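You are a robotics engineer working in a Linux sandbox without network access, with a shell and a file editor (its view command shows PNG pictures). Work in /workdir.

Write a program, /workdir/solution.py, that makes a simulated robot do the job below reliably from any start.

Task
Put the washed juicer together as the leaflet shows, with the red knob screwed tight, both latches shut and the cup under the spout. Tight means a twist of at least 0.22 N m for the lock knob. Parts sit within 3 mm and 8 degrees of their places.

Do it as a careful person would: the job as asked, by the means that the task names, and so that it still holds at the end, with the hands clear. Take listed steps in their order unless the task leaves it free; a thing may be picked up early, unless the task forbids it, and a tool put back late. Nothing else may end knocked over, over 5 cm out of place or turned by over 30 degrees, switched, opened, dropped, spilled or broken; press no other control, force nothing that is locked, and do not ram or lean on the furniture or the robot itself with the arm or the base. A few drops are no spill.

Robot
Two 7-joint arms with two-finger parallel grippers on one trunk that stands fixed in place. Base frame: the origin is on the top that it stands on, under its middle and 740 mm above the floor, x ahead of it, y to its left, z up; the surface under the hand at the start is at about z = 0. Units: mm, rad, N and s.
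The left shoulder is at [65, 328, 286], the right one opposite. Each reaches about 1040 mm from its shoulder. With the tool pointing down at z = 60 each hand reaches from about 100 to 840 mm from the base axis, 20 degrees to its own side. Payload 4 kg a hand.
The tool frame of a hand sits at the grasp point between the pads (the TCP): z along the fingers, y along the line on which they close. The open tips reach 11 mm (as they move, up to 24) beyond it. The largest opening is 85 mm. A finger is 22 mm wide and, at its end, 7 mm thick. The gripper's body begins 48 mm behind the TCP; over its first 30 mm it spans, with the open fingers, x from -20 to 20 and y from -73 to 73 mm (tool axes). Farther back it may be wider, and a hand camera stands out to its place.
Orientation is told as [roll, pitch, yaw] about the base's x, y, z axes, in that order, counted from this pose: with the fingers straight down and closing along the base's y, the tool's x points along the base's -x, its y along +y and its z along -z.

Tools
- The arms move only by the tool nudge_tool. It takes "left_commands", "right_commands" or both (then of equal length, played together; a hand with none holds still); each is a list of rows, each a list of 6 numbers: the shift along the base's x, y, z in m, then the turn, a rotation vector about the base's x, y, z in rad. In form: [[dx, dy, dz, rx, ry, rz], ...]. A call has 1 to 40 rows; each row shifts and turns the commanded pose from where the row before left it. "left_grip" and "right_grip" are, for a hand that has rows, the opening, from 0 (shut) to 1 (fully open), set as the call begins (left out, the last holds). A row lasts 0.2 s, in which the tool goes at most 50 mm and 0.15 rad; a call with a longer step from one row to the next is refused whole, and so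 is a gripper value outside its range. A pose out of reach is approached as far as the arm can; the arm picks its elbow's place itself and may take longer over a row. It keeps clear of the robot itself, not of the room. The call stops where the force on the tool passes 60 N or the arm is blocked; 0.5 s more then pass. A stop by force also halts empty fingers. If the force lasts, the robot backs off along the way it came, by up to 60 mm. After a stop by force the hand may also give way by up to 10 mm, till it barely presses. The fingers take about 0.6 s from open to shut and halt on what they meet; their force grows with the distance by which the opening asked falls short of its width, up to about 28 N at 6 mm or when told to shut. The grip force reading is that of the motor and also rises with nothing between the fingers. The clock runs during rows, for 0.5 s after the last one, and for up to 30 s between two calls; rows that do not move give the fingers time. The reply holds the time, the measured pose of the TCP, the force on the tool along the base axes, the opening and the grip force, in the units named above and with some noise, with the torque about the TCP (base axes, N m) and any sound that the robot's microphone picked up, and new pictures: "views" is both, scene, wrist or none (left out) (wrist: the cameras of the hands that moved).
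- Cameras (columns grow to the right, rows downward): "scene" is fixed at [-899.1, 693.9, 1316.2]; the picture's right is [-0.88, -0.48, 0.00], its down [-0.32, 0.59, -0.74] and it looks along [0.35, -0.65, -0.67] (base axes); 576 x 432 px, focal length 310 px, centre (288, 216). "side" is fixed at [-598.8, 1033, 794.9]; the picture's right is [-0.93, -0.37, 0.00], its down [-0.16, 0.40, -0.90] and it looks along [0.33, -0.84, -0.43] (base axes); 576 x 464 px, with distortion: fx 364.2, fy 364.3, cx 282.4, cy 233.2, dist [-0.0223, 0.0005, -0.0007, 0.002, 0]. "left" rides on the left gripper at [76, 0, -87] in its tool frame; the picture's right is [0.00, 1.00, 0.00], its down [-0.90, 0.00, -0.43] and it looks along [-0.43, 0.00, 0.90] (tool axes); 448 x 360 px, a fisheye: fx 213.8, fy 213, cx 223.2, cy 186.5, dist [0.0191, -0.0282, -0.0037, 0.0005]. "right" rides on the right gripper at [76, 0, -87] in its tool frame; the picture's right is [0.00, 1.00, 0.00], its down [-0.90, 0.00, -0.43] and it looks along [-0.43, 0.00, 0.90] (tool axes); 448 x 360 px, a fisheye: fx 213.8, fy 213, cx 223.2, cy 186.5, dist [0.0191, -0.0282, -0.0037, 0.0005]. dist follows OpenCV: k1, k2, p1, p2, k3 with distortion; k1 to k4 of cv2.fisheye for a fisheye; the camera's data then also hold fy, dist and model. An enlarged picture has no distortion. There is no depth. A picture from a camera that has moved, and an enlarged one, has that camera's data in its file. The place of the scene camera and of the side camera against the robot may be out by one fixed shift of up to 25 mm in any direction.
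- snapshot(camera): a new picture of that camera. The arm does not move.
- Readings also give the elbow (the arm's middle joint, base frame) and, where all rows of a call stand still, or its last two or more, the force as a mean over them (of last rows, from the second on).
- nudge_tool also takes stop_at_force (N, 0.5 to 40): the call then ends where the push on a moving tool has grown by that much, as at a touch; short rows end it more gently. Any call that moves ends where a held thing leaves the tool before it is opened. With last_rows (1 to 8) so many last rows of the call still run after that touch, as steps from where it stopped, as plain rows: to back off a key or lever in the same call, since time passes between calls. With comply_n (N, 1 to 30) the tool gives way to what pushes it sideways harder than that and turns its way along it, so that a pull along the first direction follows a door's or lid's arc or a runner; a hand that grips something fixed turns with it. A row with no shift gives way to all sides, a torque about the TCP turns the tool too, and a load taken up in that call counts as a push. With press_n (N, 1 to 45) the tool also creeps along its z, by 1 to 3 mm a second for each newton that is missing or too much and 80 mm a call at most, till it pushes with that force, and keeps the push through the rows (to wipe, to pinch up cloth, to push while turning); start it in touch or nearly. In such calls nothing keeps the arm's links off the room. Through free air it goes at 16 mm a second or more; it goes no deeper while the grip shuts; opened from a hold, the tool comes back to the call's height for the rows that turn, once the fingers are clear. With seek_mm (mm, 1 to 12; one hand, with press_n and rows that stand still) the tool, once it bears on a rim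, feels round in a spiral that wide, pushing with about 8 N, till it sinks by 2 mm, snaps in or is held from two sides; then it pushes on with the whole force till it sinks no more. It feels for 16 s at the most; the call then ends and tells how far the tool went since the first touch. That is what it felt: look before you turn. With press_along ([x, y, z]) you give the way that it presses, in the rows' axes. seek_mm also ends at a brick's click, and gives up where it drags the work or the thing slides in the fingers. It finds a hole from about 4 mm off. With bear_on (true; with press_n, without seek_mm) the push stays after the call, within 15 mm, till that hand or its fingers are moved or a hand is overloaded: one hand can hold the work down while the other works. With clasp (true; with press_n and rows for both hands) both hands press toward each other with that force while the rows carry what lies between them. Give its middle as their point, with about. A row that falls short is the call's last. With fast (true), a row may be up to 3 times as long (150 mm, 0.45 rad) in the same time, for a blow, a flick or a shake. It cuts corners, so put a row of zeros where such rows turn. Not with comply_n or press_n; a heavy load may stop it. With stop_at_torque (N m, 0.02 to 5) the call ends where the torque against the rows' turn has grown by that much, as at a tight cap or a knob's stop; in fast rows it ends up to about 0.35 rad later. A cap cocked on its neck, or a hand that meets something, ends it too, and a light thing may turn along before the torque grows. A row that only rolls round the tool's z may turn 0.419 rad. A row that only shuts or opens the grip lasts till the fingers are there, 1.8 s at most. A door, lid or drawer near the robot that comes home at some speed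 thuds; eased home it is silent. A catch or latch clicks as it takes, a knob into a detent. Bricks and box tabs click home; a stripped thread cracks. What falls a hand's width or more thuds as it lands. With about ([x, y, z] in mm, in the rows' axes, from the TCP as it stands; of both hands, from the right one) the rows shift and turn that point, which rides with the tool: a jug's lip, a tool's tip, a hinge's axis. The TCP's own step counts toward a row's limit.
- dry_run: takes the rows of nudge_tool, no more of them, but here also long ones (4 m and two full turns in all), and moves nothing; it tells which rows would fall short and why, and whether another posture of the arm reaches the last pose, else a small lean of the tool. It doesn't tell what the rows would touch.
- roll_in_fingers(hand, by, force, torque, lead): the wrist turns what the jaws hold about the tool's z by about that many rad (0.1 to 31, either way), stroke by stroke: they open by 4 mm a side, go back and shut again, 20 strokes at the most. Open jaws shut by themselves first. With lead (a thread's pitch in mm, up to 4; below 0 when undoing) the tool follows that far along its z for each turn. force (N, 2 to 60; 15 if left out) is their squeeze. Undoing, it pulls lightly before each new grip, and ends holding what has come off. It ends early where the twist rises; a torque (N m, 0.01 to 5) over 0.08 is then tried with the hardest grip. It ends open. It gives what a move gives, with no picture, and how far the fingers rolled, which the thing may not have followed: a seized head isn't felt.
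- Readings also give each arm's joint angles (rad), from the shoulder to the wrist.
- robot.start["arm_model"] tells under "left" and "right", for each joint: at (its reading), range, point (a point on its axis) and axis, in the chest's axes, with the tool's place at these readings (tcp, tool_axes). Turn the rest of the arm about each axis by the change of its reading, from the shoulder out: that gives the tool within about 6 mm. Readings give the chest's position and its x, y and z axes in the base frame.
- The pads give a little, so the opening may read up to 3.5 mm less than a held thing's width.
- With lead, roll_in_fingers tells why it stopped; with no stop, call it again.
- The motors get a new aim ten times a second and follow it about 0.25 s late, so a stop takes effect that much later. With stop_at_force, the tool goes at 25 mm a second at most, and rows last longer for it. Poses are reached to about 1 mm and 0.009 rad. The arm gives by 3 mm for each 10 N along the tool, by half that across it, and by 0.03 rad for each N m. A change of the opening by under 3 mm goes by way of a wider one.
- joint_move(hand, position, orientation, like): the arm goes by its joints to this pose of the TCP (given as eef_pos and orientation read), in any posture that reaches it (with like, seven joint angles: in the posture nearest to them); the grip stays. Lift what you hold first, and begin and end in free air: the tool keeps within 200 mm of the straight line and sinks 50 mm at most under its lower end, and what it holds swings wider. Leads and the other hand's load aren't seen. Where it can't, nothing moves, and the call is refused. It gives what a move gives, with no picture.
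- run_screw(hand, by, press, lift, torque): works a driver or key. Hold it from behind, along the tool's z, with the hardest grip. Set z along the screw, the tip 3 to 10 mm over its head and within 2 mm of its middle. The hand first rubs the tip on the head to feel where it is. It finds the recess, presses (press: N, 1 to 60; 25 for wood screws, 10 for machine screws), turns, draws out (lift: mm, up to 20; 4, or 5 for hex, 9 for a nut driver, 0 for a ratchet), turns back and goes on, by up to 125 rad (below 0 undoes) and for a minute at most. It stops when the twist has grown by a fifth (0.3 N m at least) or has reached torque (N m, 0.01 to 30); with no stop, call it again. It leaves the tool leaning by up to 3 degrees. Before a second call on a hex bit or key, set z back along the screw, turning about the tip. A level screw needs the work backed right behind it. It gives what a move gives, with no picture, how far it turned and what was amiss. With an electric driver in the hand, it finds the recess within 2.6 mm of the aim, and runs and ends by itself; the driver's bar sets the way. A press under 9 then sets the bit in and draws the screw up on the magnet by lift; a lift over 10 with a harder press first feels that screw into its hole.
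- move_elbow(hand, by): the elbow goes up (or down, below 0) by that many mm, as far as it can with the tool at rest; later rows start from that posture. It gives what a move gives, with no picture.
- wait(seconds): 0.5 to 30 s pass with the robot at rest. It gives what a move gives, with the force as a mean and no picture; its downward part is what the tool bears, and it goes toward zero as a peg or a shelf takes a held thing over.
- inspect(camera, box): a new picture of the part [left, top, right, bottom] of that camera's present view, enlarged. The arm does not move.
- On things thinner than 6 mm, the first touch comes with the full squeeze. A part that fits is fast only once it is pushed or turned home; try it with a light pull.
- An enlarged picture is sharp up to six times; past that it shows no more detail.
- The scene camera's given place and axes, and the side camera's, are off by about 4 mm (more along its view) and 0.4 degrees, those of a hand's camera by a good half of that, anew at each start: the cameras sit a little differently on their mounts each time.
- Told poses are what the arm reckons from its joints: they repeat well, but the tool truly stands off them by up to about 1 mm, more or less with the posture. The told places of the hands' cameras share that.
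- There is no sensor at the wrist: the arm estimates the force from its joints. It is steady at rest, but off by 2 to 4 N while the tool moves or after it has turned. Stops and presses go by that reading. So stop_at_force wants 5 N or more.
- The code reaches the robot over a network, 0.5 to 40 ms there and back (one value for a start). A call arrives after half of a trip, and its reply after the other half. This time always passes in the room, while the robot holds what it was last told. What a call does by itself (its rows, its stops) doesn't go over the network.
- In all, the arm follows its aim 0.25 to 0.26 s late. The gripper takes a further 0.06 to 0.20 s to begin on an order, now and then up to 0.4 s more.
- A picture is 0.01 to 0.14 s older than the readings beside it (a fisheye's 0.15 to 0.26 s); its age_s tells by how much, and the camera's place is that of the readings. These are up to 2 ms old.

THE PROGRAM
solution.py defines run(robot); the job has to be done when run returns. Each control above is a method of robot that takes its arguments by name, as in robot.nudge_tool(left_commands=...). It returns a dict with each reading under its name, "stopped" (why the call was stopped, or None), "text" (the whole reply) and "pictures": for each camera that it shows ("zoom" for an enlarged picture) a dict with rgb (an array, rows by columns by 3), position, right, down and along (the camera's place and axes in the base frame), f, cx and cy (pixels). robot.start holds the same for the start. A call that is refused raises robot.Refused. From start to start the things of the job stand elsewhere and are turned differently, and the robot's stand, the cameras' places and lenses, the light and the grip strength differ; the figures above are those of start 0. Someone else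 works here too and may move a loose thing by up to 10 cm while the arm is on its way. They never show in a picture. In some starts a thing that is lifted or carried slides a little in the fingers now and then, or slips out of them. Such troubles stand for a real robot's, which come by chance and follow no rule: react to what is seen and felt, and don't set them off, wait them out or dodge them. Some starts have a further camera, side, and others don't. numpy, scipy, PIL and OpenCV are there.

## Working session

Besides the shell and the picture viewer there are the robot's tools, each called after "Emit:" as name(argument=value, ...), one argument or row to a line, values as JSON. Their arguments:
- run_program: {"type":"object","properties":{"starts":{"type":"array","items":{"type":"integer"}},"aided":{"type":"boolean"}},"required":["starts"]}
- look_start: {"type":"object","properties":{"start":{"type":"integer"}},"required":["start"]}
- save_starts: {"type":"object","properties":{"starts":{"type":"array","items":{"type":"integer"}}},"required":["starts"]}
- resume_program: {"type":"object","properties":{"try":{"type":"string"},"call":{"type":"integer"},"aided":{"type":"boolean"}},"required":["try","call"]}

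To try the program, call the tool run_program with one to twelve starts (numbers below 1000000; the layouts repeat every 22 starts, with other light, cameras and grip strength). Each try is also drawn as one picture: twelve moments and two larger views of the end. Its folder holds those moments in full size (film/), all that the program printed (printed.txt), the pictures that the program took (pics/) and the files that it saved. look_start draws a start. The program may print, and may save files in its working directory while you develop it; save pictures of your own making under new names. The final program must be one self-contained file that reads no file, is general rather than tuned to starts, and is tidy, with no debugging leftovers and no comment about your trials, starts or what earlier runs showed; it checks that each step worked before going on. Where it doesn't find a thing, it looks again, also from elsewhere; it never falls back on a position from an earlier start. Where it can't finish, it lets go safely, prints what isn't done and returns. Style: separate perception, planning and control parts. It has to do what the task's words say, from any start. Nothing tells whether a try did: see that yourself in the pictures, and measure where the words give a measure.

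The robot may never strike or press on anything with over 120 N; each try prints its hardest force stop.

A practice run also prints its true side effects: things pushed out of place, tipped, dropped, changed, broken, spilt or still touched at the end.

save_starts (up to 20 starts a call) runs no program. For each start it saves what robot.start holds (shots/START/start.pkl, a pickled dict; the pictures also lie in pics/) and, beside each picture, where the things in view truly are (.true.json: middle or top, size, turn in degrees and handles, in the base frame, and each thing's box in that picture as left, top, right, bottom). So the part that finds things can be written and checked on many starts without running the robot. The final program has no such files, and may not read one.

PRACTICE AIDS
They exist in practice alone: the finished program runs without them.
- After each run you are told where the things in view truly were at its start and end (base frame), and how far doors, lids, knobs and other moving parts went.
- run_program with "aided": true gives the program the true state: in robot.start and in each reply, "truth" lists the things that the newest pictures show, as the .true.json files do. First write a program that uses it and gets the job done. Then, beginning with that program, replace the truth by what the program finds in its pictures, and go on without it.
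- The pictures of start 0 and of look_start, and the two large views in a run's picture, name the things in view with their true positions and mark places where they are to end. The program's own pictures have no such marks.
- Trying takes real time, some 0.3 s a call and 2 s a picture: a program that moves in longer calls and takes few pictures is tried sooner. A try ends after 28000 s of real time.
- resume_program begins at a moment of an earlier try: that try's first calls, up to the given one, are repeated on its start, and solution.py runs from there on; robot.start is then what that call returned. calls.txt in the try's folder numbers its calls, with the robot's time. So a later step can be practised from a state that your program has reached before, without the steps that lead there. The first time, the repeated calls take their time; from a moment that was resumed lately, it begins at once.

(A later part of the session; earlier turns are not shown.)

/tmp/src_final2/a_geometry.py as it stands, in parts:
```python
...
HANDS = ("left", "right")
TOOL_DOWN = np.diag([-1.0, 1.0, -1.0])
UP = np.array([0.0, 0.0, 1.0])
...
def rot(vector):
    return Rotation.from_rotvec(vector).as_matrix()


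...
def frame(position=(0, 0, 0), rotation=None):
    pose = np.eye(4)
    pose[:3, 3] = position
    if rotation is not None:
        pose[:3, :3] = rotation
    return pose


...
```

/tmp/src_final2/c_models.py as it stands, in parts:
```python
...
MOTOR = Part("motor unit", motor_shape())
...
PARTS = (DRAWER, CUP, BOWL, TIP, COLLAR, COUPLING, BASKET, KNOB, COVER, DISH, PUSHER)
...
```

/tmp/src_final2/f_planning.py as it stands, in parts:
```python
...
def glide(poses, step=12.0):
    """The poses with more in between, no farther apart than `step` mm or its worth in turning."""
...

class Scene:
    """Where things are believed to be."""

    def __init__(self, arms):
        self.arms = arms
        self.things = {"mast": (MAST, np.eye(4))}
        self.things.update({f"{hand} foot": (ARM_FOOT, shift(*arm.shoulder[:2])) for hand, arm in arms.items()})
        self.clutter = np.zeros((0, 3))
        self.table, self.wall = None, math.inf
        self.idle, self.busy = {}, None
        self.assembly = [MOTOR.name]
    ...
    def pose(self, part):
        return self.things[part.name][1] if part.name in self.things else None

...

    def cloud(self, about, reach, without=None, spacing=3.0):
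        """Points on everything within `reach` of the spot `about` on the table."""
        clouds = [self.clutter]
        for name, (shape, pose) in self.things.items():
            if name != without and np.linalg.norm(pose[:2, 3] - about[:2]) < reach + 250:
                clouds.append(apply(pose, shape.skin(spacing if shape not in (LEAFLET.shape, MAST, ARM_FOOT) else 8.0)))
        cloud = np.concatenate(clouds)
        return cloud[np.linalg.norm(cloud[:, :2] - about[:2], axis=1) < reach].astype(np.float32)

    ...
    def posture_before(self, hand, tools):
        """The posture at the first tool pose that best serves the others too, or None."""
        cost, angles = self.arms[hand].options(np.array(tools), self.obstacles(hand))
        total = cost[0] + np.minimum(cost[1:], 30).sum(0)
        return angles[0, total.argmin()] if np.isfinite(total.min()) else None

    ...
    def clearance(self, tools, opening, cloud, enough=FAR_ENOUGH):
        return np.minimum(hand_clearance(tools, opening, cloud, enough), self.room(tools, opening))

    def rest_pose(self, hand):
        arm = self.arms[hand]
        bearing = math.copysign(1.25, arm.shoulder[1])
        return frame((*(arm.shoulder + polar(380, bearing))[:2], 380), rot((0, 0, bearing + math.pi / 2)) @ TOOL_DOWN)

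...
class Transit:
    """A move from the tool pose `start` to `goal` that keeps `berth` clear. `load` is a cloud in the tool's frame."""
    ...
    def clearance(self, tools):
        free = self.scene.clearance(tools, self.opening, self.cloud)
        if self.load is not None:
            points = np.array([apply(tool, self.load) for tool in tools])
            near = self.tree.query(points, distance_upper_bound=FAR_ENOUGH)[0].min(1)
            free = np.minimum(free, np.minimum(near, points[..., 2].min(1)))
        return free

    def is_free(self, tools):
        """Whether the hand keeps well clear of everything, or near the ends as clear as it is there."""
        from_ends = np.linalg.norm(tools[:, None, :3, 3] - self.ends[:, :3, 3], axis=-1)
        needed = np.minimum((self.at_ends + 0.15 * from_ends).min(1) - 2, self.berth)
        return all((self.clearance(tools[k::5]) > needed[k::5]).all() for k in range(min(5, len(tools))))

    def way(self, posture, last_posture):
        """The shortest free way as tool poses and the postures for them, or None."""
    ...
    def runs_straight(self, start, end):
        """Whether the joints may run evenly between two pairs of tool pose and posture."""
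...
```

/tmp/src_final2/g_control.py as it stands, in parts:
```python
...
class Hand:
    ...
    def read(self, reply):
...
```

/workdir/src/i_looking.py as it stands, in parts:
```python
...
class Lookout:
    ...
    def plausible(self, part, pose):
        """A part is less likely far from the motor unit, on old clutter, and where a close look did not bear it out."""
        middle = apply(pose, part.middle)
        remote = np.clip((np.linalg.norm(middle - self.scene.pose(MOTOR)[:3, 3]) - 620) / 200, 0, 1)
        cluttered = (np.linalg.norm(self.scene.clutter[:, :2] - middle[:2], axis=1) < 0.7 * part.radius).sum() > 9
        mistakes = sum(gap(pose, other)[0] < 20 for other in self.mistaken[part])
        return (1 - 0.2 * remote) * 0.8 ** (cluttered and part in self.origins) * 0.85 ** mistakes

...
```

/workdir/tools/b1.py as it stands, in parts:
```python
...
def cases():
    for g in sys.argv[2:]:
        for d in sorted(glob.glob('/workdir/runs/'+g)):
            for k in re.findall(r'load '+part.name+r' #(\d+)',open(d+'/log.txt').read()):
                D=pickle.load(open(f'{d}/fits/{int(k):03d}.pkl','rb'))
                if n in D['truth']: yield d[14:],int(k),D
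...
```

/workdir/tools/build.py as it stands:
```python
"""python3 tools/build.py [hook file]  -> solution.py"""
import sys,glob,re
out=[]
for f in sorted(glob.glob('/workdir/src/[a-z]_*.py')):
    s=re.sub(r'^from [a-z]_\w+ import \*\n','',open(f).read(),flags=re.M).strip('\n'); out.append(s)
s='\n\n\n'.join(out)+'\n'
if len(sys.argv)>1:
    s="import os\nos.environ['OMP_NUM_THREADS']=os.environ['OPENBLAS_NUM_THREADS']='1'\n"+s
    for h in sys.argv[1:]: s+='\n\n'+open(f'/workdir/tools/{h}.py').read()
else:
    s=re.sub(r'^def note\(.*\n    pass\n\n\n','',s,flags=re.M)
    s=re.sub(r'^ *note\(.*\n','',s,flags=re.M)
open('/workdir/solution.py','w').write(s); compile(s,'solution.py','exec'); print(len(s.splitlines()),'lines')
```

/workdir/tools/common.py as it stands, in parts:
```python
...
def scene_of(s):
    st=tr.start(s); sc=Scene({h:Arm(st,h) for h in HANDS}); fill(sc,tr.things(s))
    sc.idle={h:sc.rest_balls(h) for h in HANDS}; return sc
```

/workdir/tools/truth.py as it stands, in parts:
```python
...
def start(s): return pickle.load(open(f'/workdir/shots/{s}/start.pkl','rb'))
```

```bash
cd /workdir; python3 - <<'EOF'
import re
f='src/f_planning.py'; s=open(f).read()
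old='''class Scene:
    """Where things are believed to be."""
'''
assert s.count(old)==1
s=s.replace(old,'''WORK_RADIUS = 620.0
SAFE_HEIGHT = 300.0


'''+old)
old='''    def cloud(self, about, reach, without=None, spacing=3.0):'''
assert s.count(old)==1
s=s.replace(old,'''    def is_remote(self, places):
        """For each place, whether it lies outside the work, where things of unknown height may stand."""
        motor = self.pose(MOTOR)
        if motor is None:
            return np.ones(len(places), bool)
        return np.linalg.norm(places[:, :2] - motor[:2, 3], axis=1) > WORK_RADIUS

'''+old)
old='''    def is_free(self, tools):
        """Whether the hand keeps well clear of everything, or near the ends as clear as it is there."""
'''
assert s.count(old)==1
s=s.replace(old,'''    def keeps_high(self, places):
        """Whether the hand passes high over all that is outside the work, but for leaving or nearing an end steeply."""
        aside = np.linalg.norm(places[:, None, :2] - self.ends[:, :2, 3], axis=-1)
        needed = np.minimum((self.ends[:, 2, 3] + 1.5 * (aside - 50)).min(1), SAFE_HEIGHT)
        return (places[:, 2] > needed)[self.scene.is_remote(places)].all()

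'''+old+'''        if not self.keeps_high(tools[:, :3, 3]):
            return False
''')
open(f,'w').write(s)
f='src/i_looking.py'; s=open(f).read()
assert s.count('- 620) / 200')==1
s=s.replace('- 620) / 200','- WORK_RADIUS) / 200'); open(f,'w').write(s)
EOF
cd tools; cat > w1.py <<'EOF'
"""transits with and without the height rule"""
from common import *
import f_planning as F, time, multiprocessing as mp
def run(sc,hand,start,goal):
    p0=sc.posture_before(hand,[start]); p1=sc.posture_before(hand,[goal])
    if p0 is None or p1 is None: return None
    t0=time.process_time()
    for berth in (20,12,6):
        tr_=Transit(sc,hand,start,goal,85,None,berth); way=tr_.way(p0,p1)
        if way: break
    else: return ('none',time.process_time()-t0,0,0)
    full=glide(np.array([start]+[w[0] for w in way]),10)[:,:3,3]
    aside=np.linalg.norm(full[:,None,:2]-np.array([start,goal])[:,:2,3],axis=-1).min(1)
    low=full[(np.linalg.norm(full[:,:2]-sc.pose(MOTOR)[:2,3],axis=1)>720)&(aside>150),2].min(initial=999)
    now=(start,p0); n=0; rows=0
    while way:
        count=next((k for k in range(len(way),0,-1) if tr_.runs_straight(now,way[k-1])),0)
        if not count: count=3; rows+=1
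        now=way[min(count,len(way))-1]; way=way[count:]; n+=1
    return ('ok',time.process_time()-t0,low,n,rows)
def job(s):
    sc=scene_of(s); rng=np.random.default_rng(s); out=[]; cases=[]
    st=tr.start(s)
    for hand in HANDS:
        cases.append((hand,frame(st[hand+'_eef_pos'],TOOL_DOWN),sc.rest_pose(hand)))
    spots=sorted((sc.pose(p)[:2,3] for p in PARTS),key=lambda x:x[1])
    for hand,xy in (('left',spots[-1]),('left',spots[-2]),('right',spots[0]),('left',spots[-1]+(40,150)),('left',np.array([200,40.]))):
        for _ in range(30):
            low=frame((*xy,rng.uniform(110,180)),rot(UP*rng.uniform(-3.1,3.1))@TOOL_DOWN)
            if sc.posture_before(hand,[low]) is not None and sc.clearance([low],85,sc.cloud(low[:3,3],300))[0]>10: break
        else: continue
        cases+= [(hand,low,sc.rest_pose(hand)),(hand,sc.rest_pose(hand),low)]
        for _ in range(30):
            other=frame((*(xy+rng.uniform(-60,60,2)),low[2,3]),rot(UP*rng.uniform(-3.1,3.1))@TOOL_DOWN)
            if sc.posture_before(hand,[other]) is not None and sc.clearance([other],85,sc.cloud(low[:3,3],300))[0]>10: cases.append((hand,low,other)); break
    for hand,a,b in cases:
        r=[]
        for H in (-1e3,300.0):
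            F.SAFE_HEIGHT=H; r.append(run(sc,hand,a,b))
        if r[0]: out.append((s,hand,a[:3,3].round(),b[:3,3].round(),r))
    return out
if __name__=='__main__':
    res=sum(mp.Pool().map(job,[21,20,16,6,15,0,5,9,12,4]),[])
    for k,name in enumerate(('old','new')):
        R=[r[-1][k] for r in res]
        print(name,len(R),'none',sum(r[0]=='none' for r in R),'cpu mean/max',np.mean([r[1] for r in R]).round(2),np.max([r[1] for r in R]).round(2),'lowest remote',sorted(round(r[2]) for r in R if r[0]=='ok')[:10],'moves',np.mean([r[3] for r in R if r[0]=='ok']).round(2),'rows',sum(r[4] for r in R if r[0]=='ok'))
    for r in res:
        if r[-1][1][0]=='none': print(r)
EOF
export OMP_NUM_THREADS=1 OPENBLAS_NUM_THREADS=1; time timeout 200 python3 w1.py
```

```text
old 146 none 0 cpu mean/max 0.2 2.49 lowest remote [166, 166, 192, 192, 192, 192, 205, 205, 208, 208] moves 1.42 rows 0
new 146 none 0 cpu mean/max 0.3 1.14 lowest remote [312, 325, 327, 331, 334, 340, 345, 346, 346, 346] moves 1.52 rows 0
real	0m49.704s
user	1m25.956s
sys	0m0.473s
```

```bash
cd /workdir; python3 tools/build.py; cp solution.py tools/final4.py.txt; diff tools/final3.py.txt solution.py; grep -n "WORK_RADIUS\|SAFE_HEIGHT" solution.py; python3 -c "import solution; print('imports')"; rm -rf __pycache__
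```

```text
2780 lines
1247a1248,1251
> WORK_RADIUS = 620.0
> SAFE_HEIGHT = 300.0
> 
> 
1325a1330,1336
>     def is_remote(self, places):
>         """For each place, whether it lies outside the work, where things of unknown height may stand."""
>         motor = self.pose(MOTOR)
>         if motor is None:
>             return np.ones(len(places), bool)
>         return np.linalg.norm(places[:, :2] - motor[:2, 3], axis=1) > WORK_RADIUS
> 
1389a1401,1406
>     def keeps_high(self, places):
>         """Whether the hand passes high over all that is outside the work, but for leaving or nearing an end steeply."""
>         aside = np.linalg.norm(places[:, None, :2] - self.ends[:, :2, 3], axis=-1)
>         needed = np.minimum((self.ends[:, 2, 3] + 1.5 * (aside - 50)).min(1), SAFE_HEIGHT)
>         return (places[:, 2] > needed)[self.scene.is_remote(places)].all()
> 
1391a1409,1410
>         if not self.keeps_high(tools[:, :3, 3]):
>             return False
2214c2233
<         remote = np.clip((np.linalg.norm(middle - self.scene.pose(MOTOR)[:3, 3]) - 620) / 200, 0, 1)
---
>         remote = np.clip((np.linalg.norm(middle - self.scene.pose(MOTOR)[:3, 3]) - WORK_RADIUS) / 200, 0, 1)
1248:WORK_RADIUS = 620.0
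1249:SAFE_HEIGHT = 300.0
1335:        return np.linalg.norm(places[:, :2] - motor[:2, 3], axis=1) > WORK_RADIUS
1404:        needed = np.minimum((self.ends[:, 2, 3] + 1.5 * (aside - 50)).min(1), SAFE_HEIGHT)
2233:        remote = np.clip((np.linalg.norm(middle - self.scene.pose(MOTOR)[:3, 3]) - WORK_RADIUS) / 200, 0, 1)
imports
```

Emit:
run_program(
  starts=[182,183,184,185,186,187,188,191,192,196,197,219],
)

```text
start 182: the program ran to its end; ended at 935 s after 435 calls; force stops 0; side effects: none; picture: runs/039_start182/film.png
truly, at the start (base frame, mm): juicer motor unit middle [365.0, -400.0, 72.0], turned -91.0 degrees; pulp drawer middle [91.0, -643.0, 39.0], turned -155.0 degrees; juice bowl middle [336.0, -677.0, 23.0], turned 75.0 degrees; seal collar middle [224.0, -165.0, 8.0], turned 110.0 degrees; drive coupling middle [164.0, -266.0, 8.0], turned 98.0 degrees; mesh basket middle [576.0, -136.0, 19.0], turned 67.0 degrees; juicer cover middle [387.0, 46.0, 40.0], turned 88.0 degrees; feed dish middle [366.0, -173.0, 15.0], turned 129.0 degrees; food pusher middle [151.0, 61.0, 43.0], turned 1.0 degrees; spout tip middle [529.0, -294.0, 13.0], turned -10.0 degrees; tasting cup middle [107.0, -442.0, 40.0], turned -52.0 degrees; lock knob middle [195.0, -420.0, 11.0], turned -5.0 degrees; right lid latch middle [331.0, -488.0, 106.0], turned to 30.0 degrees (shut 0.0, open 30.0); left lid latch middle [337.0, -255.0, 106.0], turned to 30.0 degrees (shut 0.0, open 30.0); juicer leaflet middle [632.0, -605.0, 133.0], turned -89.0 degrees
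truly, at the end (base frame, mm): juicer motor unit middle [365.0, -400.0, 72.0], turned -91.0 degrees; pulp drawer middle [277.0, -369.0, 49.0], turned -92.0 degrees; juice bowl middle [362.0, -390.0, 118.0], turned -91.0 degrees; seal collar middle [402.0, -374.0, 106.0], turned 65.0 degrees; drive coupling middle [403.0, -373.0, 122.0], turned 149.0 degrees; mesh basket middle [403.0, -374.0, 137.0], turned 29.0 degrees; juicer cover middle [362.0, -372.0, 174.0], turned -91.0 degrees; feed dish middle [403.0, -373.0, 213.0], turned 99.0 degrees; food pusher middle [402.0, -374.0, 205.0], turned -76.0 degrees; spout tip middle [400.0, -474.0, 114.0], turned -92.0 degrees; tasting cup middle [399.0, -481.0, 48.0], turned -39.0 degrees; lock knob middle [402.0, -373.0, 141.0], turned 13.0 degrees; black bearing block middle [202.0, 755.0, 18.0], turned -90.0 degrees; bridge bar middle [195.0, 665.0, 8.0], turned 0.0 degrees; white bearing block middle [202.0, 810.0, 26.0], turned -90.0 degrees; right lid latch middle [332.0, -456.0, 115.0], turned to 0.0 degrees (shut 0.0, open 30.0)
truly, parts that move: right lid latch turns from 0 (shut) to 30 (open) degrees: 30 at the start, -0 to 30 on the way, 0 at the end; left lid latch turns from 0 (shut) to 30 (open) degrees: 30 at the start, -0 to 30 on the way, 0 at the end

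start 183: the program ran to its end; ended at 1435 s after 712 calls; force stops 0; side effects: none; picture: runs/039_start183/film.png
truly, at the start (base frame, mm): juicer motor unit middle [413.0, -193.0, 72.0], turned 177.0 degrees; pulp drawer middle [115.0, -500.0, 39.0], turned 166.0 degrees; juice bowl middle [395.0, -519.0, 23.0], turned 125.0 degrees; seal collar middle [219.0, 168.0, 8.0], turned -109.0 degrees; drive coupling middle [115.0, -17.0, 8.0], turned -28.0 degrees; mesh basket middle [572.0, 11.0, 19.0], turned -81.0 degrees; juicer cover middle [503.0, 218.0, 40.0], turned -97.0 degrees; feed dish middle [329.0, 25.0, 15.0], turned -26.0 degrees; food pusher middle [314.0, 187.0, 43.0], turned -174.0 degrees; spout tip middle [195.0, -99.0, 13.0], turned 171.0 degrees; tasting cup middle [223.0, -282.0, 40.0], turned -133.0 degrees; lock knob middle [146.0, -350.0, 11.0], turned 156.0 degrees; left lid latch middle [559.0, -170.0, 106.0], turned to 30.0 degrees (shut 0.0, open 30.0); right lid latch middle [326.0, -156.0, 106.0], turned to 30.0 degrees (shut 0.0, open 30.0); juicer leaflet middle [649.0, -382.0, 133.0], turned -90.0 degrees; crank middle [249.0, 394.0, 13.0], turned -90.0 degrees
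truly, at the end (base frame, mm): juicer motor unit middle [413.0, -193.0, 72.0], turned 177.0 degrees; pulp drawer middle [445.0, -105.0, 49.0], turned 177.0 degrees; juice bowl middle [423.0, -190.0, 118.0], turned 177.0 degrees; seal collar middle [439.0, -231.0, 106.0], turned -156.0 degrees; drive coupling middle [439.0, -231.0, 122.0], turned -123.0 degrees; mesh basket middle [439.0, -231.0, 137.0], turned -63.0 degrees; juicer cover middle [441.0, -191.0, 174.0], turned 178.0 degrees; feed dish middle [440.0, -231.0, 213.0], turned -60.0 degrees; food pusher middle [440.0, -231.0, 205.0], turned -48.0 degrees; spout tip middle [338.0, -226.0, 114.0], turned 177.0 degrees; tasting cup middle [332.0, -226.0, 48.0], turned -121.0 degrees; lock knob middle [439.0, -231.0, 141.0], turned 94.0 degrees; thumb nut middle [195.0, 653.0, 8.0], turned -90.0 degrees; bridge bar middle [195.0, 743.0, 8.0], turned 0.0 degrees; thumb nut middle [195.0, 597.0, 8.0], turned -90.0 degrees; thumb nut middle [195.0, 541.0, 8.0], turned -90.0 degrees
truly, parts that move: left lid latch turns from 0 (shut) to 30 (open) degrees: 30 at the start, -0 to 30 on the way, 0 at the end; right lid latch turns from 0 (shut) to 30 (open) degrees: 30 at the start, -0 to 30 on the way, 0 at the end
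Trying again: the fingers missed the coupling.
Trying again: the cover slipped out of the fingers.
Trying again: the pusher slipped out of the fingers.

start 184: the program ran to its end; ended at 1042 s after 506 calls; force stops 0; side effects: none; picture: runs/039_start184/film.png
truly, at the start (base frame, mm): juicer motor unit middle [375.0, -307.0, 72.0], turned -92.0 degrees; pulp drawer middle [229.0, -526.0, 39.0], turned 15.0 degrees; juice bowl middle [416.0, -632.0, 23.0], turned 166.0 degrees; seal collar middle [160.0, -271.0, 8.0], turned 144.0 degrees; drive coupling middle [364.0, -141.0, 8.0], turned 0.0 degrees; mesh basket middle [637.0, -108.0, 19.0], turned 176.0 degrees; juicer cover middle [416.0, 128.0, 40.0], turned -81.0 degrees; feed dish middle [380.0, -47.0, 15.0], turned 178.0 degrees; food pusher middle [173.0, -130.0, 43.0], turned 100.0 degrees; spout tip middle [277.0, -22.0, 13.0], turned 133.0 degrees; tasting cup middle [198.0, -391.0, 40.0], turned 11.0 degrees; lock knob middle [123.0, -469.0, 11.0], turned -73.0 degrees; right lid latch middle [340.0, -394.0, 106.0], turned to 30.0 degrees (shut 0.0, open 30.0); left lid latch middle [349.0, -161.0, 106.0], turned to 30.0 degrees (shut 0.0, open 30.0); juicer leaflet middle [647.0, -450.0, 133.0], turned -90.0 degrees
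truly, at the end (base frame, mm): juicer motor unit middle [375.0, -307.0, 72.0], turned -92.0 degrees; pulp drawer middle [287.0, -276.0, 49.0], turned -92.0 degrees; juice bowl middle [371.0, -297.0, 118.0], turned -92.0 degrees; seal collar middle [412.0, -280.0, 106.0], turned 172.0 degrees; drive coupling middle [413.0, -281.0, 122.0], turned -92.0 degrees; mesh basket middle [413.0, -281.0, 137.0], turned 147.0 degrees; juicer cover middle [372.0, -279.0, 174.0], turned -92.0 degrees; feed dish middle [412.0, -279.0, 213.0], turned 148.0 degrees; food pusher middle [412.0, -281.0, 205.0], turned 51.0 degrees; spout tip middle [408.0, -381.0, 114.0], turned -93.0 degrees; tasting cup middle [409.0, -389.0, 48.0], turned -7.0 degrees; lock knob middle [412.0, -281.0, 141.0], turned -155.0 degrees; bridge bar middle [195.0, 643.0, 8.0], turned 0.0 degrees; bridge bar middle [195.0, 765.0, 8.0], turned 0.0 degrees; thumb nut middle [195.0, 553.0, 8.0], turned -90.0 degrees; thumb nut middle [195.0, 497.0, 8.0], turned -90.0 degrees
truly, parts that move: right lid latch turns from 0 (shut) to 30 (open) degrees: 30 at the start, -0 to 30 on the way, 0 at the end; left lid latch turns from 0 (shut) to 30 (open) degrees: 30 at the start, -0 to 30 on the way, 0 at the end

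start 185: the program ran to its end; ended at 1726 s after 785 calls; force stops 0; side effects: none; picture: runs/039_start185/film.png
truly, at the start (base frame, mm): juicer motor unit middle [315.0, -179.0, 72.0], turned -93.0 degrees; pulp drawer middle [142.0, -426.0, 39.0], turned -179.0 degrees; juice bowl middle [344.0, -582.0, 23.0], turned 175.0 degrees; seal collar middle [304.0, 48.0, 8.0], turned 155.0 degrees; drive coupling middle [190.0, 46.0, 8.0], turned -155.0 degrees; mesh basket middle [453.0, 17.0, 19.0], turned 177.0 degrees; juicer cover middle [396.0, 193.0, 40.0], turned -90.0 degrees; feed dish middle [52.0, -175.0, 15.0], turned 100.0 degrees; food pusher middle [133.0, 208.0, 43.0], turned -179.0 degrees; spout tip middle [210.0, 128.0, 13.0], turned 109.0 degrees; tasting cup middle [89.0, -558.0, 40.0], turned 78.0 degrees; lock knob middle [170.0, -517.0, 11.0], turned 24.0 degrees; right lid latch middle [280.0, -266.0, 106.0], turned to 30.0 degrees (shut 0.0, open 30.0); left lid latch middle [290.0, -33.0, 106.0], turned to 30.0 degrees (shut 0.0, open 30.0); cane trough middle [450.0, 400.0, 12.0], turned -90.0 degrees; cane trough middle [345.0, 400.0, 12.0], turned -90.0 degrees
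truly, at the end (base frame, mm): juicer motor unit middle [315.0, -179.0, 72.0], turned -93.0 degrees; pulp drawer middle [228.0, -147.0, 49.0], turned -93.0 degrees; juice bowl middle [312.0, -169.0, 118.0], turned -92.0 degrees; seal collar middle [354.0, -152.0, 106.0], turned 138.0 degrees; drive coupling middle [353.0, -152.0, 122.0], turned -153.0 degrees; mesh basket middle [353.0, -152.0, 137.0], turned 147.0 degrees; juicer cover middle [313.0, -151.0, 174.0], turned -92.0 degrees; feed dish middle [354.0, -152.0, 213.0], turned 153.0 degrees; food pusher middle [354.0, -151.0, 205.0], turned -17.0 degrees; spout tip middle [349.0, -253.0, 114.0], turned -92.0 degrees; tasting cup middle [349.0, -259.0, 48.0], turned -140.0 degrees; lock knob middle [353.0, -153.0, 141.0], turned 152.0 degrees; bridge bar middle [145.0, 693.0, 8.0], turned 0.0 degrees; thumb nut middle [145.0, 603.0, 8.0], turned -90.0 degrees; bridge bar middle [145.0, 815.0, 8.0], turned 0.0 degrees; thumb nut middle [145.0, 547.0, 8.0], turned -90.0 degrees
truly, parts that move: right lid latch turns from 0 (shut) to 30 (open) degrees: 30 at the start, -0 to 30 on the way, 0 at the end; left lid latch turns from 0 (shut) to 30 (open) degrees: 30 at the start, 0 to 30 on the way, 0 at the end
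Trying again: the bowl slipped out of the fingers.
Trying again: the bowl slipped out of the fingers.
Trying again: the pusher slipped out of the fingers.
Trying again: the pusher slipped out of the fingers.
Trying again: the pusher slipped out of the fingers.
Trying again: the pusher slipped out of the fingers.

start 186: the program ran to its end; ended at 1138 s after 521 calls; force stops 0; side effects: none; picture: runs/039_start186/film.png
truly, at the start (base frame, mm): juicer motor unit middle [344.0, -202.0, 72.0], turned -91.0 degrees; pulp drawer middle [96.0, -491.0, 39.0], turned -26.0 degrees; juice bowl middle [408.0, -581.0, 23.0], turned -86.0 degrees; seal collar middle [198.0, 190.0, 8.0], turned 179.0 degrees; drive coupling middle [152.0, -253.0, 8.0], turned -103.0 degrees; mesh basket middle [614.0, 38.0, 19.0], turned 7.0 degrees; juicer cover middle [433.0, 205.0, 40.0], turned -86.0 degrees; feed dish middle [274.0, 19.0, 15.0], turned -81.0 degrees; food pusher middle [13.0, 96.0, 43.0], turned 172.0 degrees; spout tip middle [161.0, -378.0, 13.0], turned -140.0 degrees; tasting cup middle [142.0, -88.0, 40.0], turned -131.0 degrees; lock knob middle [276.0, -394.0, 11.0], turned 44.0 degrees; right lid latch middle [312.0, -290.0, 106.0], turned to 30.0 degrees (shut 0.0, open 30.0); left lid latch middle [314.0, -57.0, 106.0], turned to 30.0 degrees (shut 0.0, open 30.0); juicer leaflet middle [650.0, -303.0, 133.0], turned -90.0 degrees
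truly, at the end (base frame, mm): juicer motor unit middle [344.0, -202.0, 72.0], turned -91.0 degrees; pulp drawer middle [256.0, -171.0, 49.0], turned -91.0 degrees; juice bowl middle [341.0, -192.0, 118.0], turned -90.0 degrees; seal collar middle [382.0, -174.0, 106.0], turned 134.0 degrees; drive coupling middle [381.0, -175.0, 122.0], turned -31.0 degrees; mesh basket middle [381.0, -175.0, 137.0], turned -31.0 degrees; juicer cover middle [341.0, -174.0, 174.0], turned -90.0 degrees; feed dish middle [382.0, -173.0, 213.0], turned -22.0 degrees; food pusher middle [380.0, -174.0, 205.0], turned 82.0 degrees; spout tip middle [381.0, -275.0, 114.0], turned -90.0 degrees; tasting cup middle [380.0, -282.0, 48.0], turned -71.0 degrees; lock knob middle [381.0, -174.0, 141.0], turned 44.0 degrees; thumb nut middle [195.0, 653.0, 8.0], turned -90.0 degrees; bridge bar middle [195.0, 743.0, 8.0], turned 0.0 degrees; thumb nut middle [195.0, 597.0, 8.0], turned -90.0 degrees; thumb nut middle [195.0, 541.0, 8.0], turned -90.0 degrees
truly, parts that move: right lid latch turns from 0 (shut) to 30 (open) degrees: 30 at the start, 0 to 30 on the way, 0 at the end; left lid latch turns from 0 (shut) to 30 (open) degrees: 30 at the start, -0 to 30 on the way, 0 at the end
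Trying again: the spout tip is not where it was.

start 187: the program ran to its end; ended at 1046 s after 544 calls; force stops 0; side effects: none; picture: runs/039_start187/film.png
truly, at the start (base frame, mm): juicer motor unit middle [399.0, -206.0, 72.0], turned -10.0 degrees; pulp drawer middle [206.0, -452.0, 39.0], turned -48.0 degrees; juice bowl middle [402.0, -534.0, 23.0], turned 5.0 degrees; seal collar middle [234.0, 188.0, 8.0], turned 57.0 degrees; drive coupling middle [145.0, 292.0, 8.0], turned 14.0 degrees; mesh basket middle [492.0, 20.0, 19.0], turned -67.0 degrees; juicer cover middle [432.0, 210.0, 40.0], turned -94.0 degrees; feed dish middle [280.0, 0.0, 15.0], turned -90.0 degrees; food pusher middle [-13.0, 106.0, 43.0], turned -38.0 degrees; spout tip middle [114.0, 94.0, 13.0], turned -148.0 degrees; tasting cup middle [134.0, -182.0, 40.0], turned 21.0 degrees; lock knob middle [154.0, -67.0, 11.0], turned -162.0 degrees; right lid latch middle [481.0, -253.0, 106.0], turned to 30.0 degrees (shut 0.0, open 30.0); juicer leaflet middle [648.0, -334.0, 133.0], turned -90.0 degrees; left lid latch middle [252.0, -211.0, 106.0], turned to 30.0 degrees (shut 0.0, open 30.0); crank middle [249.0, 394.0, 13.0], turned -90.0 degrees
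truly, at the end (base frame, mm): juicer motor unit middle [399.0, -205.0, 72.0], turned -10.0 degrees; pulp drawer middle [357.0, -288.0, 49.0], turned -10.0 degrees; juice bowl middle [389.0, -207.0, 118.0], turned -10.0 degrees; seal collar middle [378.0, -164.0, 106.0], turned 18.0 degrees; drive coupling middle [379.0, -164.0, 122.0], turned -10.0 degrees; mesh basket middle [379.0, -164.0, 137.0], turned -70.0 degrees; juicer cover middle [371.0, -204.0, 174.0], turned -10.0 degrees; feed dish middle [379.0, -164.0, 213.0], turned -115.0 degrees; food pusher middle [379.0, -166.0, 205.0], turned -122.0 degrees; spout tip middle [478.0, -183.0, 114.0], turned -10.0 degrees; tasting cup middle [484.0, -183.0, 48.0], turned 145.0 degrees; lock knob middle [379.0, -165.0, 141.0], turned -162.0 degrees; thumb nut middle [195.0, 653.0, 8.0], turned -90.0 degrees; bridge bar middle [195.0, 743.0, 8.0], turned 0.0 degrees; thumb nut middle [195.0, 597.0, 8.0], turned -90.0 degrees; thumb nut middle [195.0, 541.0, 8.0], turned -90.0 degrees
truly, parts that move: right lid latch turns from 0 (shut) to 30 (open) degrees: 30 at the start, -0 to 30 on the way, 0 at the end; left lid latch turns from 0 (shut) to 30 (open) degrees: 30 at the start, -0 to 30 on the way, 0 at the end

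start 188: the program ran to its end; ended at 1067 s after 541 calls; force stops 0; side effects: none; picture: runs/039_start188/film.png
truly, at the start (base frame, mm): juicer motor unit middle [392.0, -243.0, 72.0], turned 179.0 degrees; pulp drawer middle [134.0, -459.0, 39.0], turned 144.0 degrees; juice bowl middle [396.0, -503.0, 23.0], turned 170.0 degrees; seal collar middle [88.0, 213.0, 8.0], turned -146.0 degrees; drive coupling middle [184.0, -239.0, 8.0], turned -86.0 degrees; mesh basket middle [481.0, -19.0, 19.0], turned 66.0 degrees; juicer cover middle [542.0, 202.0, 40.0], turned 71.0 degrees; feed dish middle [303.0, -9.0, 15.0], turned -176.0 degrees; food pusher middle [274.0, 235.0, 43.0], turned -6.0 degrees; spout tip middle [272.0, 136.0, 13.0], turned -140.0 degrees; tasting cup middle [188.0, -344.0, 40.0], turned -164.0 degrees; lock knob middle [78.0, -164.0, 11.0], turned -154.0 degrees; left lid latch middle [537.0, -214.0, 106.0], turned to 30.0 degrees (shut 0.0, open 30.0); right lid latch middle [304.0, -209.0, 106.0], turned to 30.0 degrees (shut 0.0, open 30.0); juicer leaflet middle [635.0, -329.0, 133.0], turned -86.0 degrees; crank middle [249.0, 394.0, 13.0], turned -90.0 degrees
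truly, at the end (base frame, mm): juicer motor unit middle [392.0, -243.0, 72.0], turned 179.0 degrees; pulp drawer middle [424.0, -129.0, 49.0], turned 174.0 degrees; juice bowl middle [402.0, -240.0, 118.0], turned 179.0 degrees; seal collar middle [419.0, -281.0, 106.0], turned 153.0 degrees; drive coupling middle [419.0, -280.0, 122.0], turned -61.0 degrees; mesh basket middle [420.0, -280.0, 137.0], turned 59.0 degrees; juicer cover middle [420.0, -240.0, 174.0], turned 179.0 degrees; feed dish middle [420.0, -280.0, 213.0], turned 134.0 degrees; food pusher middle [420.0, -280.0, 205.0], turned -66.0 degrees; spout tip middle [319.0, -279.0, 114.0], turned 179.0 degrees; tasting cup middle [313.0, -278.0, 48.0], turned -76.0 degrees; lock knob middle [419.0, -280.0, 141.0], turned -143.0 degrees; thumb nut middle [195.0, 653.0, 8.0], turned -90.0 degrees; bridge bar middle [195.0, 743.0, 8.0], turned 0.0 degrees; thumb nut middle [195.0, 597.0, 8.0], turned -90.0 degrees; thumb nut middle [195.0, 541.0, 8.0], turned -90.0 degrees
truly, parts that move: left lid latch turns from 0 (shut) to 30 (open) degrees: 30 at the start, -0 to 30 on the way, 0 at the end; right lid latch turns from 0 (shut) to 30 (open) degrees: 30 at the start, -0 to 30 on the way, 0 at the end

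start 191: the program ran to its end; ended at 1231 s after 605 calls; force stops 0; side effects: none; picture: runs/039_start191/film.png
truly, at the start (base frame, mm): juicer motor unit middle [323.0, -334.0, 72.0], turned -97.0 degrees; pulp drawer middle [145.0, -742.0, 39.0], turned -163.0 degrees; juice bowl middle [334.0, -589.0, 23.0], turned -92.0 degrees; seal collar middle [26.0, -112.0, 8.0], turned -165.0 degrees; drive coupling middle [87.0, -14.0, 8.0], turned -82.0 degrees; mesh basket middle [575.0, -174.0, 19.0], turned 63.0 degrees; juicer cover middle [429.0, 86.0, 40.0], turned 90.0 degrees; feed dish middle [269.0, -86.0, 15.0], turned -74.0 degrees; food pusher middle [186.0, 113.0, 43.0], turned -36.0 degrees; spout tip middle [50.0, -233.0, 13.0], turned -7.0 degrees; tasting cup middle [92.0, -519.0, 40.0], turned -113.0 degrees; lock knob middle [42.0, -448.0, 11.0], turned -168.0 degrees; right lid latch middle [281.0, -418.0, 106.0], turned to 30.0 degrees (shut 0.0, open 30.0); juicer leaflet middle [590.0, -515.0, 133.0], turned -90.0 degrees; left lid latch middle [310.0, -186.0, 106.0], turned to 30.0 degrees (shut 0.0, open 30.0)
truly, at the end (base frame, mm): juicer motor unit middle [324.0, -334.0, 72.0], turned -97.0 degrees; pulp drawer middle [239.0, -295.0, 49.0], turned -97.0 degrees; juice bowl middle [321.0, -323.0, 118.0], turned -97.0 degrees; seal collar middle [363.0, -311.0, 106.0], turned -47.0 degrees; drive coupling middle [363.0, -311.0, 122.0], turned -37.0 degrees; mesh basket middle [364.0, -312.0, 137.0], turned 23.0 degrees; juicer cover middle [324.0, -306.0, 174.0], turned -97.0 degrees; feed dish middle [364.0, -310.0, 213.0], turned -124.0 degrees; food pusher middle [364.0, -311.0, 205.0], turned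 -103.0 degrees; spout tip middle [351.0, -411.0, 114.0], turned -97.0 degrees; tasting cup middle [350.0, -417.0, 48.0], turned 18.0 degrees; lock knob middle [363.0, -311.0, 141.0], turned -124.0 degrees; bridge bar middle [145.0, 715.0, 8.0], turned 0.0 degrees; bridge bar middle [145.0, 593.0, 8.0], turned 0.0 degrees; right lid latch middle [285.0, -386.0, 115.0], turned to 0.0 degrees (shut 0.0, open 30.0); thumb nut middle [145.0, 503.0, 8.0], turned -90.0 degrees
truly, parts that move: right lid latch turns from 0 (shut) to 30 (open) degrees: 30 at the start, -0 to 30 on the way, 0 at the end; left lid latch turns from 0 (shut) to 30 (open) degrees: 30 at the start, -0 to 30 on the way, 0 at the end
Trying again: the cup is not at its seat.
Trying again: the cup slipped out of the fingers.

start 192: the program ran to its end; ended at 1041 s after 501 calls; force stops 0; side effects: none; picture: runs/039_start192/film.png
truly, at the start (base frame, mm): juicer motor unit middle [375.0, -419.0, 72.0], turned -95.0 degrees; pulp drawer middle [169.0, -791.0, 39.0], turned 131.0 degrees; juice bowl middle [384.0, -682.0, 23.0], turned -73.0 degrees; seal collar middle [159.0, -232.0, 8.0], turned -96.0 degrees; drive coupling middle [189.0, -354.0, 8.0], turned 101.0 degrees; mesh basket middle [466.0, -145.0, 19.0], turned 83.0 degrees; juicer cover middle [526.0, 28.0, 40.0], turned -88.0 degrees; feed dish middle [278.0, -206.0, 15.0], turned -93.0 degrees; food pusher middle [204.0, 54.0, 43.0], turned -50.0 degrees; spout tip middle [68.0, -71.0, 13.0], turned -23.0 degrees; tasting cup middle [70.0, -535.0, 40.0], turned -52.0 degrees; lock knob middle [207.0, -456.0, 11.0], turned 27.0 degrees; right lid latch middle [337.0, -505.0, 106.0], turned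 to 30.0 degrees (shut 0.0, open 30.0); left lid latch middle [356.0, -273.0, 106.0], turned to 30.0 degrees (shut 0.0, open 30.0); juicer leaflet middle [643.0, -540.0, 133.0], turned -90.0 degrees
truly, at the end (base frame, mm): juicer motor unit middle [375.0, -419.0, 72.0], turned -95.0 degrees; pulp drawer middle [289.0, -383.0, 49.0], turned -95.0 degrees; juice bowl middle [373.0, -409.0, 118.0], turned -95.0 degrees; seal collar middle [414.0, -395.0, 106.0], turned -28.0 degrees; drive coupling middle [414.0, -395.0, 122.0], turned 145.0 degrees; mesh basket middle [414.0, -395.0, 137.0], turned 22.0 degrees; juicer cover middle [374.0, -391.0, 174.0], turned -95.0 degrees; feed dish middle [414.0, -395.0, 213.0], turned -128.0 degrees; food pusher middle [414.0, -394.0, 205.0], turned -131.0 degrees; spout tip middle [406.0, -495.0, 114.0], turned -95.0 degrees; tasting cup middle [405.0, -501.0, 48.0], turned 109.0 degrees; lock knob middle [414.0, -395.0, 141.0], turned 63.0 degrees; black bearing block middle [202.0, 755.0, 18.0], turned -90.0 degrees; bridge bar middle [195.0, 665.0, 8.0], turned 0.0 degrees; right lid latch middle [339.0, -473.0, 115.0], turned to 0.0 degrees (shut 0.0, open 30.0); bridge bar middle [195.0, 543.0, 8.0], turned 0.0 degrees
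truly, parts that move: right lid latch turns from 0 (shut) to 30 (open) degrees: 30 at the start, -0 to 30 on the way, 0 at the end; left lid latch turns from 0 (shut) to 30 (open) degrees: 30 at the start, 0 to 30 on the way, 0 at the end

start 196: the program ran to its end; ended at 1635 s after 581 calls; force stops 0; side effects: none; picture: runs/039_start196/film.png
truly, at the start (base frame, mm): juicer motor unit middle [372.0, -431.0, 72.0], turned -176.0 degrees; pulp drawer middle [238.0, -739.0, 39.0], turned 97.0 degrees; juice bowl middle [429.0, -727.0, 23.0], turned -179.0 degrees; seal collar middle [145.0, -38.0, 8.0], turned -33.0 degrees; drive coupling middle [186.0, -376.0, 8.0], turned -71.0 degrees; mesh basket middle [477.0, -189.0, 19.0], turned -94.0 degrees; juicer cover middle [404.0, 14.0, 40.0], turned -97.0 degrees; feed dish middle [313.0, -180.0, 15.0], turned -173.0 degrees; food pusher middle [75.0, -226.0, 43.0], turned -28.0 degrees; spout tip middle [199.0, -527.0, 13.0], turned 52.0 degrees; tasting cup middle [36.0, -584.0, 40.0], turned 133.0 degrees; lock knob middle [78.0, -503.0, 11.0], turned 114.0 degrees; left lid latch middle [514.0, -390.0, 106.0], turned to 30.0 degrees (shut 0.0, open 30.0); right lid latch middle [281.0, -406.0, 106.0], turned to 30.0 degrees (shut 0.0, open 30.0); juicer leaflet middle [646.0, -543.0, 133.0], turned -89.0 degrees
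truly, at the end (base frame, mm): juicer motor unit middle [372.0, -431.0, 72.0], turned -176.0 degrees; pulp drawer middle [392.0, -340.0, 49.0], turned -177.0 degrees; juice bowl middle [381.0, -427.0, 118.0], turned -176.0 degrees; seal collar middle [145.0, -38.0, 8.0], turned -33.0 degrees; drive coupling middle [186.0, -376.0, 8.0], turned -71.0 degrees; mesh basket middle [477.0, -189.0, 19.0], turned -94.0 degrees; juicer cover middle [404.0, 14.0, 40.0], turned -97.0 degrees; feed dish middle [313.0, -180.0, 15.0], turned -173.0 degrees; food pusher middle [75.0, -226.0, 43.0], turned -28.0 degrees; spout tip middle [199.0, -527.0, 13.0], turned 52.0 degrees; tasting cup middle [295.0, -473.0, 48.0], turned -148.0 degrees; lock knob middle [78.0, -503.0, 11.0], turned 114.0 degrees; black bearing block middle [202.0, 755.0, 18.0], turned -90.0 degrees; bridge bar middle [195.0, 665.0, 8.0], turned 0.0 degrees; bridge bar middle [195.0, 543.0, 8.0], turned 0.0 degrees; right lid latch middle [281.0, -406.0, 106.0], turned to 30.0 degrees (shut 0.0, open 30.0)
truly, parts that move: left lid latch turns from 0 (shut) to 30 (open) degrees: 30 at the start, 30 to 30 on the way, 30 at the end; right lid latch turns from 0 (shut) to 30 (open) degrees: 30 at the start, 30 to 30 on the way, 30 at the end
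Trying again: the pulp drawer is not where it was.
Trying again: the spout tip is not where it seemed to be.
Trying again: the spout tip is not where it seemed to be.
Trying again: the spout tip is not where it seemed to be.
Trying again: the spout tip is not where it seemed to be.
Trying again: the spout tip is not where it seemed to be.
Trying again: the spout tip is not where it seemed to be.
Trying again: the spout tip is not where it seemed to be.
Trying again: the spout tip is not where it seemed to be.
Trying again: the spout tip is not where it seemed to be.
Trying again: the spout tip is not where it seemed to be.
Trying again: the spout tip is not where it seemed to be.
Trying again: the spout tip is not where it seemed to be.
Giving up, too many tries failed. Not done: fit the spout tip; level the spout tip; fit the seal collar; fit the coupling; fit the basket; fit the lock knob; fit the cover; shut the latch by the spout; shut the latch opposite the spout; fit the feed dish; fit the pusher; level the spout tip.

start 197: the program ran to its end; ended at 965 s after 469 calls; force stops 0; side effects: none; picture: runs/039_start197/film.png
truly, at the start (base frame, mm): juicer motor unit middle [395.0, -686.0, 72.0], turned -98.0 degrees; pulp drawer middle [129.0, -1021.0, 39.0], turned -160.0 degrees; juice bowl middle [422.0, -965.0, 23.0], turned -90.0 degrees; seal collar middle [193.0, -389.0, 8.0], turned 69.0 degrees; drive coupling middle [210.0, -558.0, 8.0], turned 83.0 degrees; mesh basket middle [391.0, -466.0, 19.0], turned -7.0 degrees; juicer cover middle [399.0, -289.0, 40.0], turned -79.0 degrees; feed dish middle [167.0, -702.0, 15.0], turned 44.0 degrees; food pusher middle [84.0, -514.0, 43.0], turned 85.0 degrees; spout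 tip middle [177.0, -321.0, 13.0], turned -16.0 degrees; tasting cup middle [233.0, -887.0, 40.0], turned -147.0 degrees; lock knob middle [154.0, -820.0, 11.0], turned -149.0 degrees; right lid latch middle [352.0, -770.0, 106.0], turned to 30.0 degrees (shut 0.0, open 30.0); cane trough middle [500.0, -50.0, 12.0], turned -90.0 degrees; cane trough middle [395.0, -50.0, 12.0], turned -90.0 degrees; cane mill leaflet middle [647.0, 100.0, 133.0], turned -90.0 degrees
truly, at the end (base frame, mm): juicer motor unit middle [395.0, -686.0, 72.0], turned -98.0 degrees; pulp drawer middle [311.0, -645.0, 49.0], turned -98.0 degrees; juice bowl middle [393.0, -675.0, 118.0], turned -98.0 degrees; seal collar middle [434.0, -663.0, 106.0], turned -88.0 degrees; drive coupling middle [435.0, -663.0, 122.0], turned 142.0 degrees; mesh basket middle [434.0, -663.0, 137.0], turned 23.0 degrees; juicer cover middle [395.0, -658.0, 174.0], turned -97.0 degrees; feed dish middle [435.0, -664.0, 213.0], turned 37.0 degrees; food pusher middle [435.0, -664.0, 205.0], turned 18.0 degrees; spout tip middle [421.0, -763.0, 114.0], turned -98.0 degrees; tasting cup middle [420.0, -769.0, 48.0], turned -125.0 degrees; lock knob middle [435.0, -663.0, 141.0], turned -130.0 degrees; right lid latch middle [356.0, -737.0, 115.0], turned to 0.0 degrees (shut 0.0, open 30.0); left lid latch middle [379.0, -571.0, 115.0], turned to 0.0 degrees (shut 0.0, open 30.0); white bearing block middle [202.0, 675.0, 26.0], turned -90.0 degrees; black bearing block middle [202.0, 620.0, 18.0], turned -90.0 degrees
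truly, parts that move: right lid latch turns from 0 (shut) to 30 (open) degrees: 30 at the start, -0 to 30 on the way, 0 at the end; left lid latch turns from 0 (shut) to 30 (open) degrees: 30 at the start, -0 to 30 on the way, 0 at the end
Trying again: the basket is not where it was.

start 219: the program ran to its end; ended at 890 s after 431 calls; force stops 0; side effects: none; picture: runs/039_start219/film.png
truly, at the start (base frame, mm): juicer motor unit middle [395.0, -686.0, 72.0], turned -98.0 degrees; pulp drawer middle [129.0, -1021.0, 39.0], turned -160.0 degrees; juice bowl middle [422.0, -965.0, 23.0], turned -90.0 degrees; seal collar middle [193.0, -389.0, 8.0], turned 69.0 degrees; drive coupling middle [210.0, -558.0, 8.0], turned 83.0 degrees; mesh basket middle [391.0, -466.0, 19.0], turned -7.0 degrees; juicer cover middle [399.0, -289.0, 40.0], turned -79.0 degrees; feed dish middle [167.0, -702.0, 15.0], turned 44.0 degrees; food pusher middle [84.0, -514.0, 43.0], turned 85.0 degrees; spout tip middle [177.0, -321.0, 13.0], turned -16.0 degrees; tasting cup middle [233.0, -887.0, 40.0], turned -147.0 degrees; lock knob middle [154.0, -820.0, 11.0], turned -149.0 degrees; right lid latch middle [352.0, -770.0, 106.0], turned to 30.0 degrees (shut 0.0, open 30.0); cane mill leaflet middle [647.0, 100.0, 133.0], turned -90.0 degrees; cane trough middle [500.0, -50.0, 12.0], turned -90.0 degrees; cane trough middle [395.0, -50.0, 12.0], turned -90.0 degrees
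truly, at the end (base frame, mm): juicer motor unit middle [395.0, -686.0, 72.0], turned -98.0 degrees; pulp drawer middle [311.0, -645.0, 49.0], turned -98.0 degrees; juice bowl middle [393.0, -675.0, 118.0], turned -98.0 degrees; seal collar middle [435.0, -663.0, 106.0], turned -89.0 degrees; drive coupling middle [435.0, -663.0, 122.0], turned 142.0 degrees; mesh basket middle [436.0, -663.0, 137.0], turned 22.0 degrees; juicer cover middle [395.0, -658.0, 174.0], turned -98.0 degrees; feed dish middle [435.0, -664.0, 213.0], turned 38.0 degrees; food pusher middle [434.0, -663.0, 205.0], turned 18.0 degrees; spout tip middle [421.0, -763.0, 114.0], turned -98.0 degrees; tasting cup middle [422.0, -769.0, 48.0], turned -125.0 degrees; lock knob middle [435.0, -663.0, 141.0], turned -131.0 degrees; right lid latch middle [356.0, -738.0, 115.0], turned to 0.0 degrees (shut 0.0, open 30.0); left lid latch middle [379.0, -571.0, 115.0], turned to 0.0 degrees (shut 0.0, open 30.0); white bearing block middle [202.0, 675.0, 26.0], turned -90.0 degrees; black bearing block middle [202.0, 620.0, 18.0], turned -90.0 degrees
truly, parts that move: right lid latch turns from 0 (shut) to 30 (open) degrees: 30 at the start, -0 to 30 on the way, 0 at the end; left lid latch turns from 0 (shut) to 30 (open) degrees: 30 at the start, -0 to 30 on the way, 0 at the end
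```

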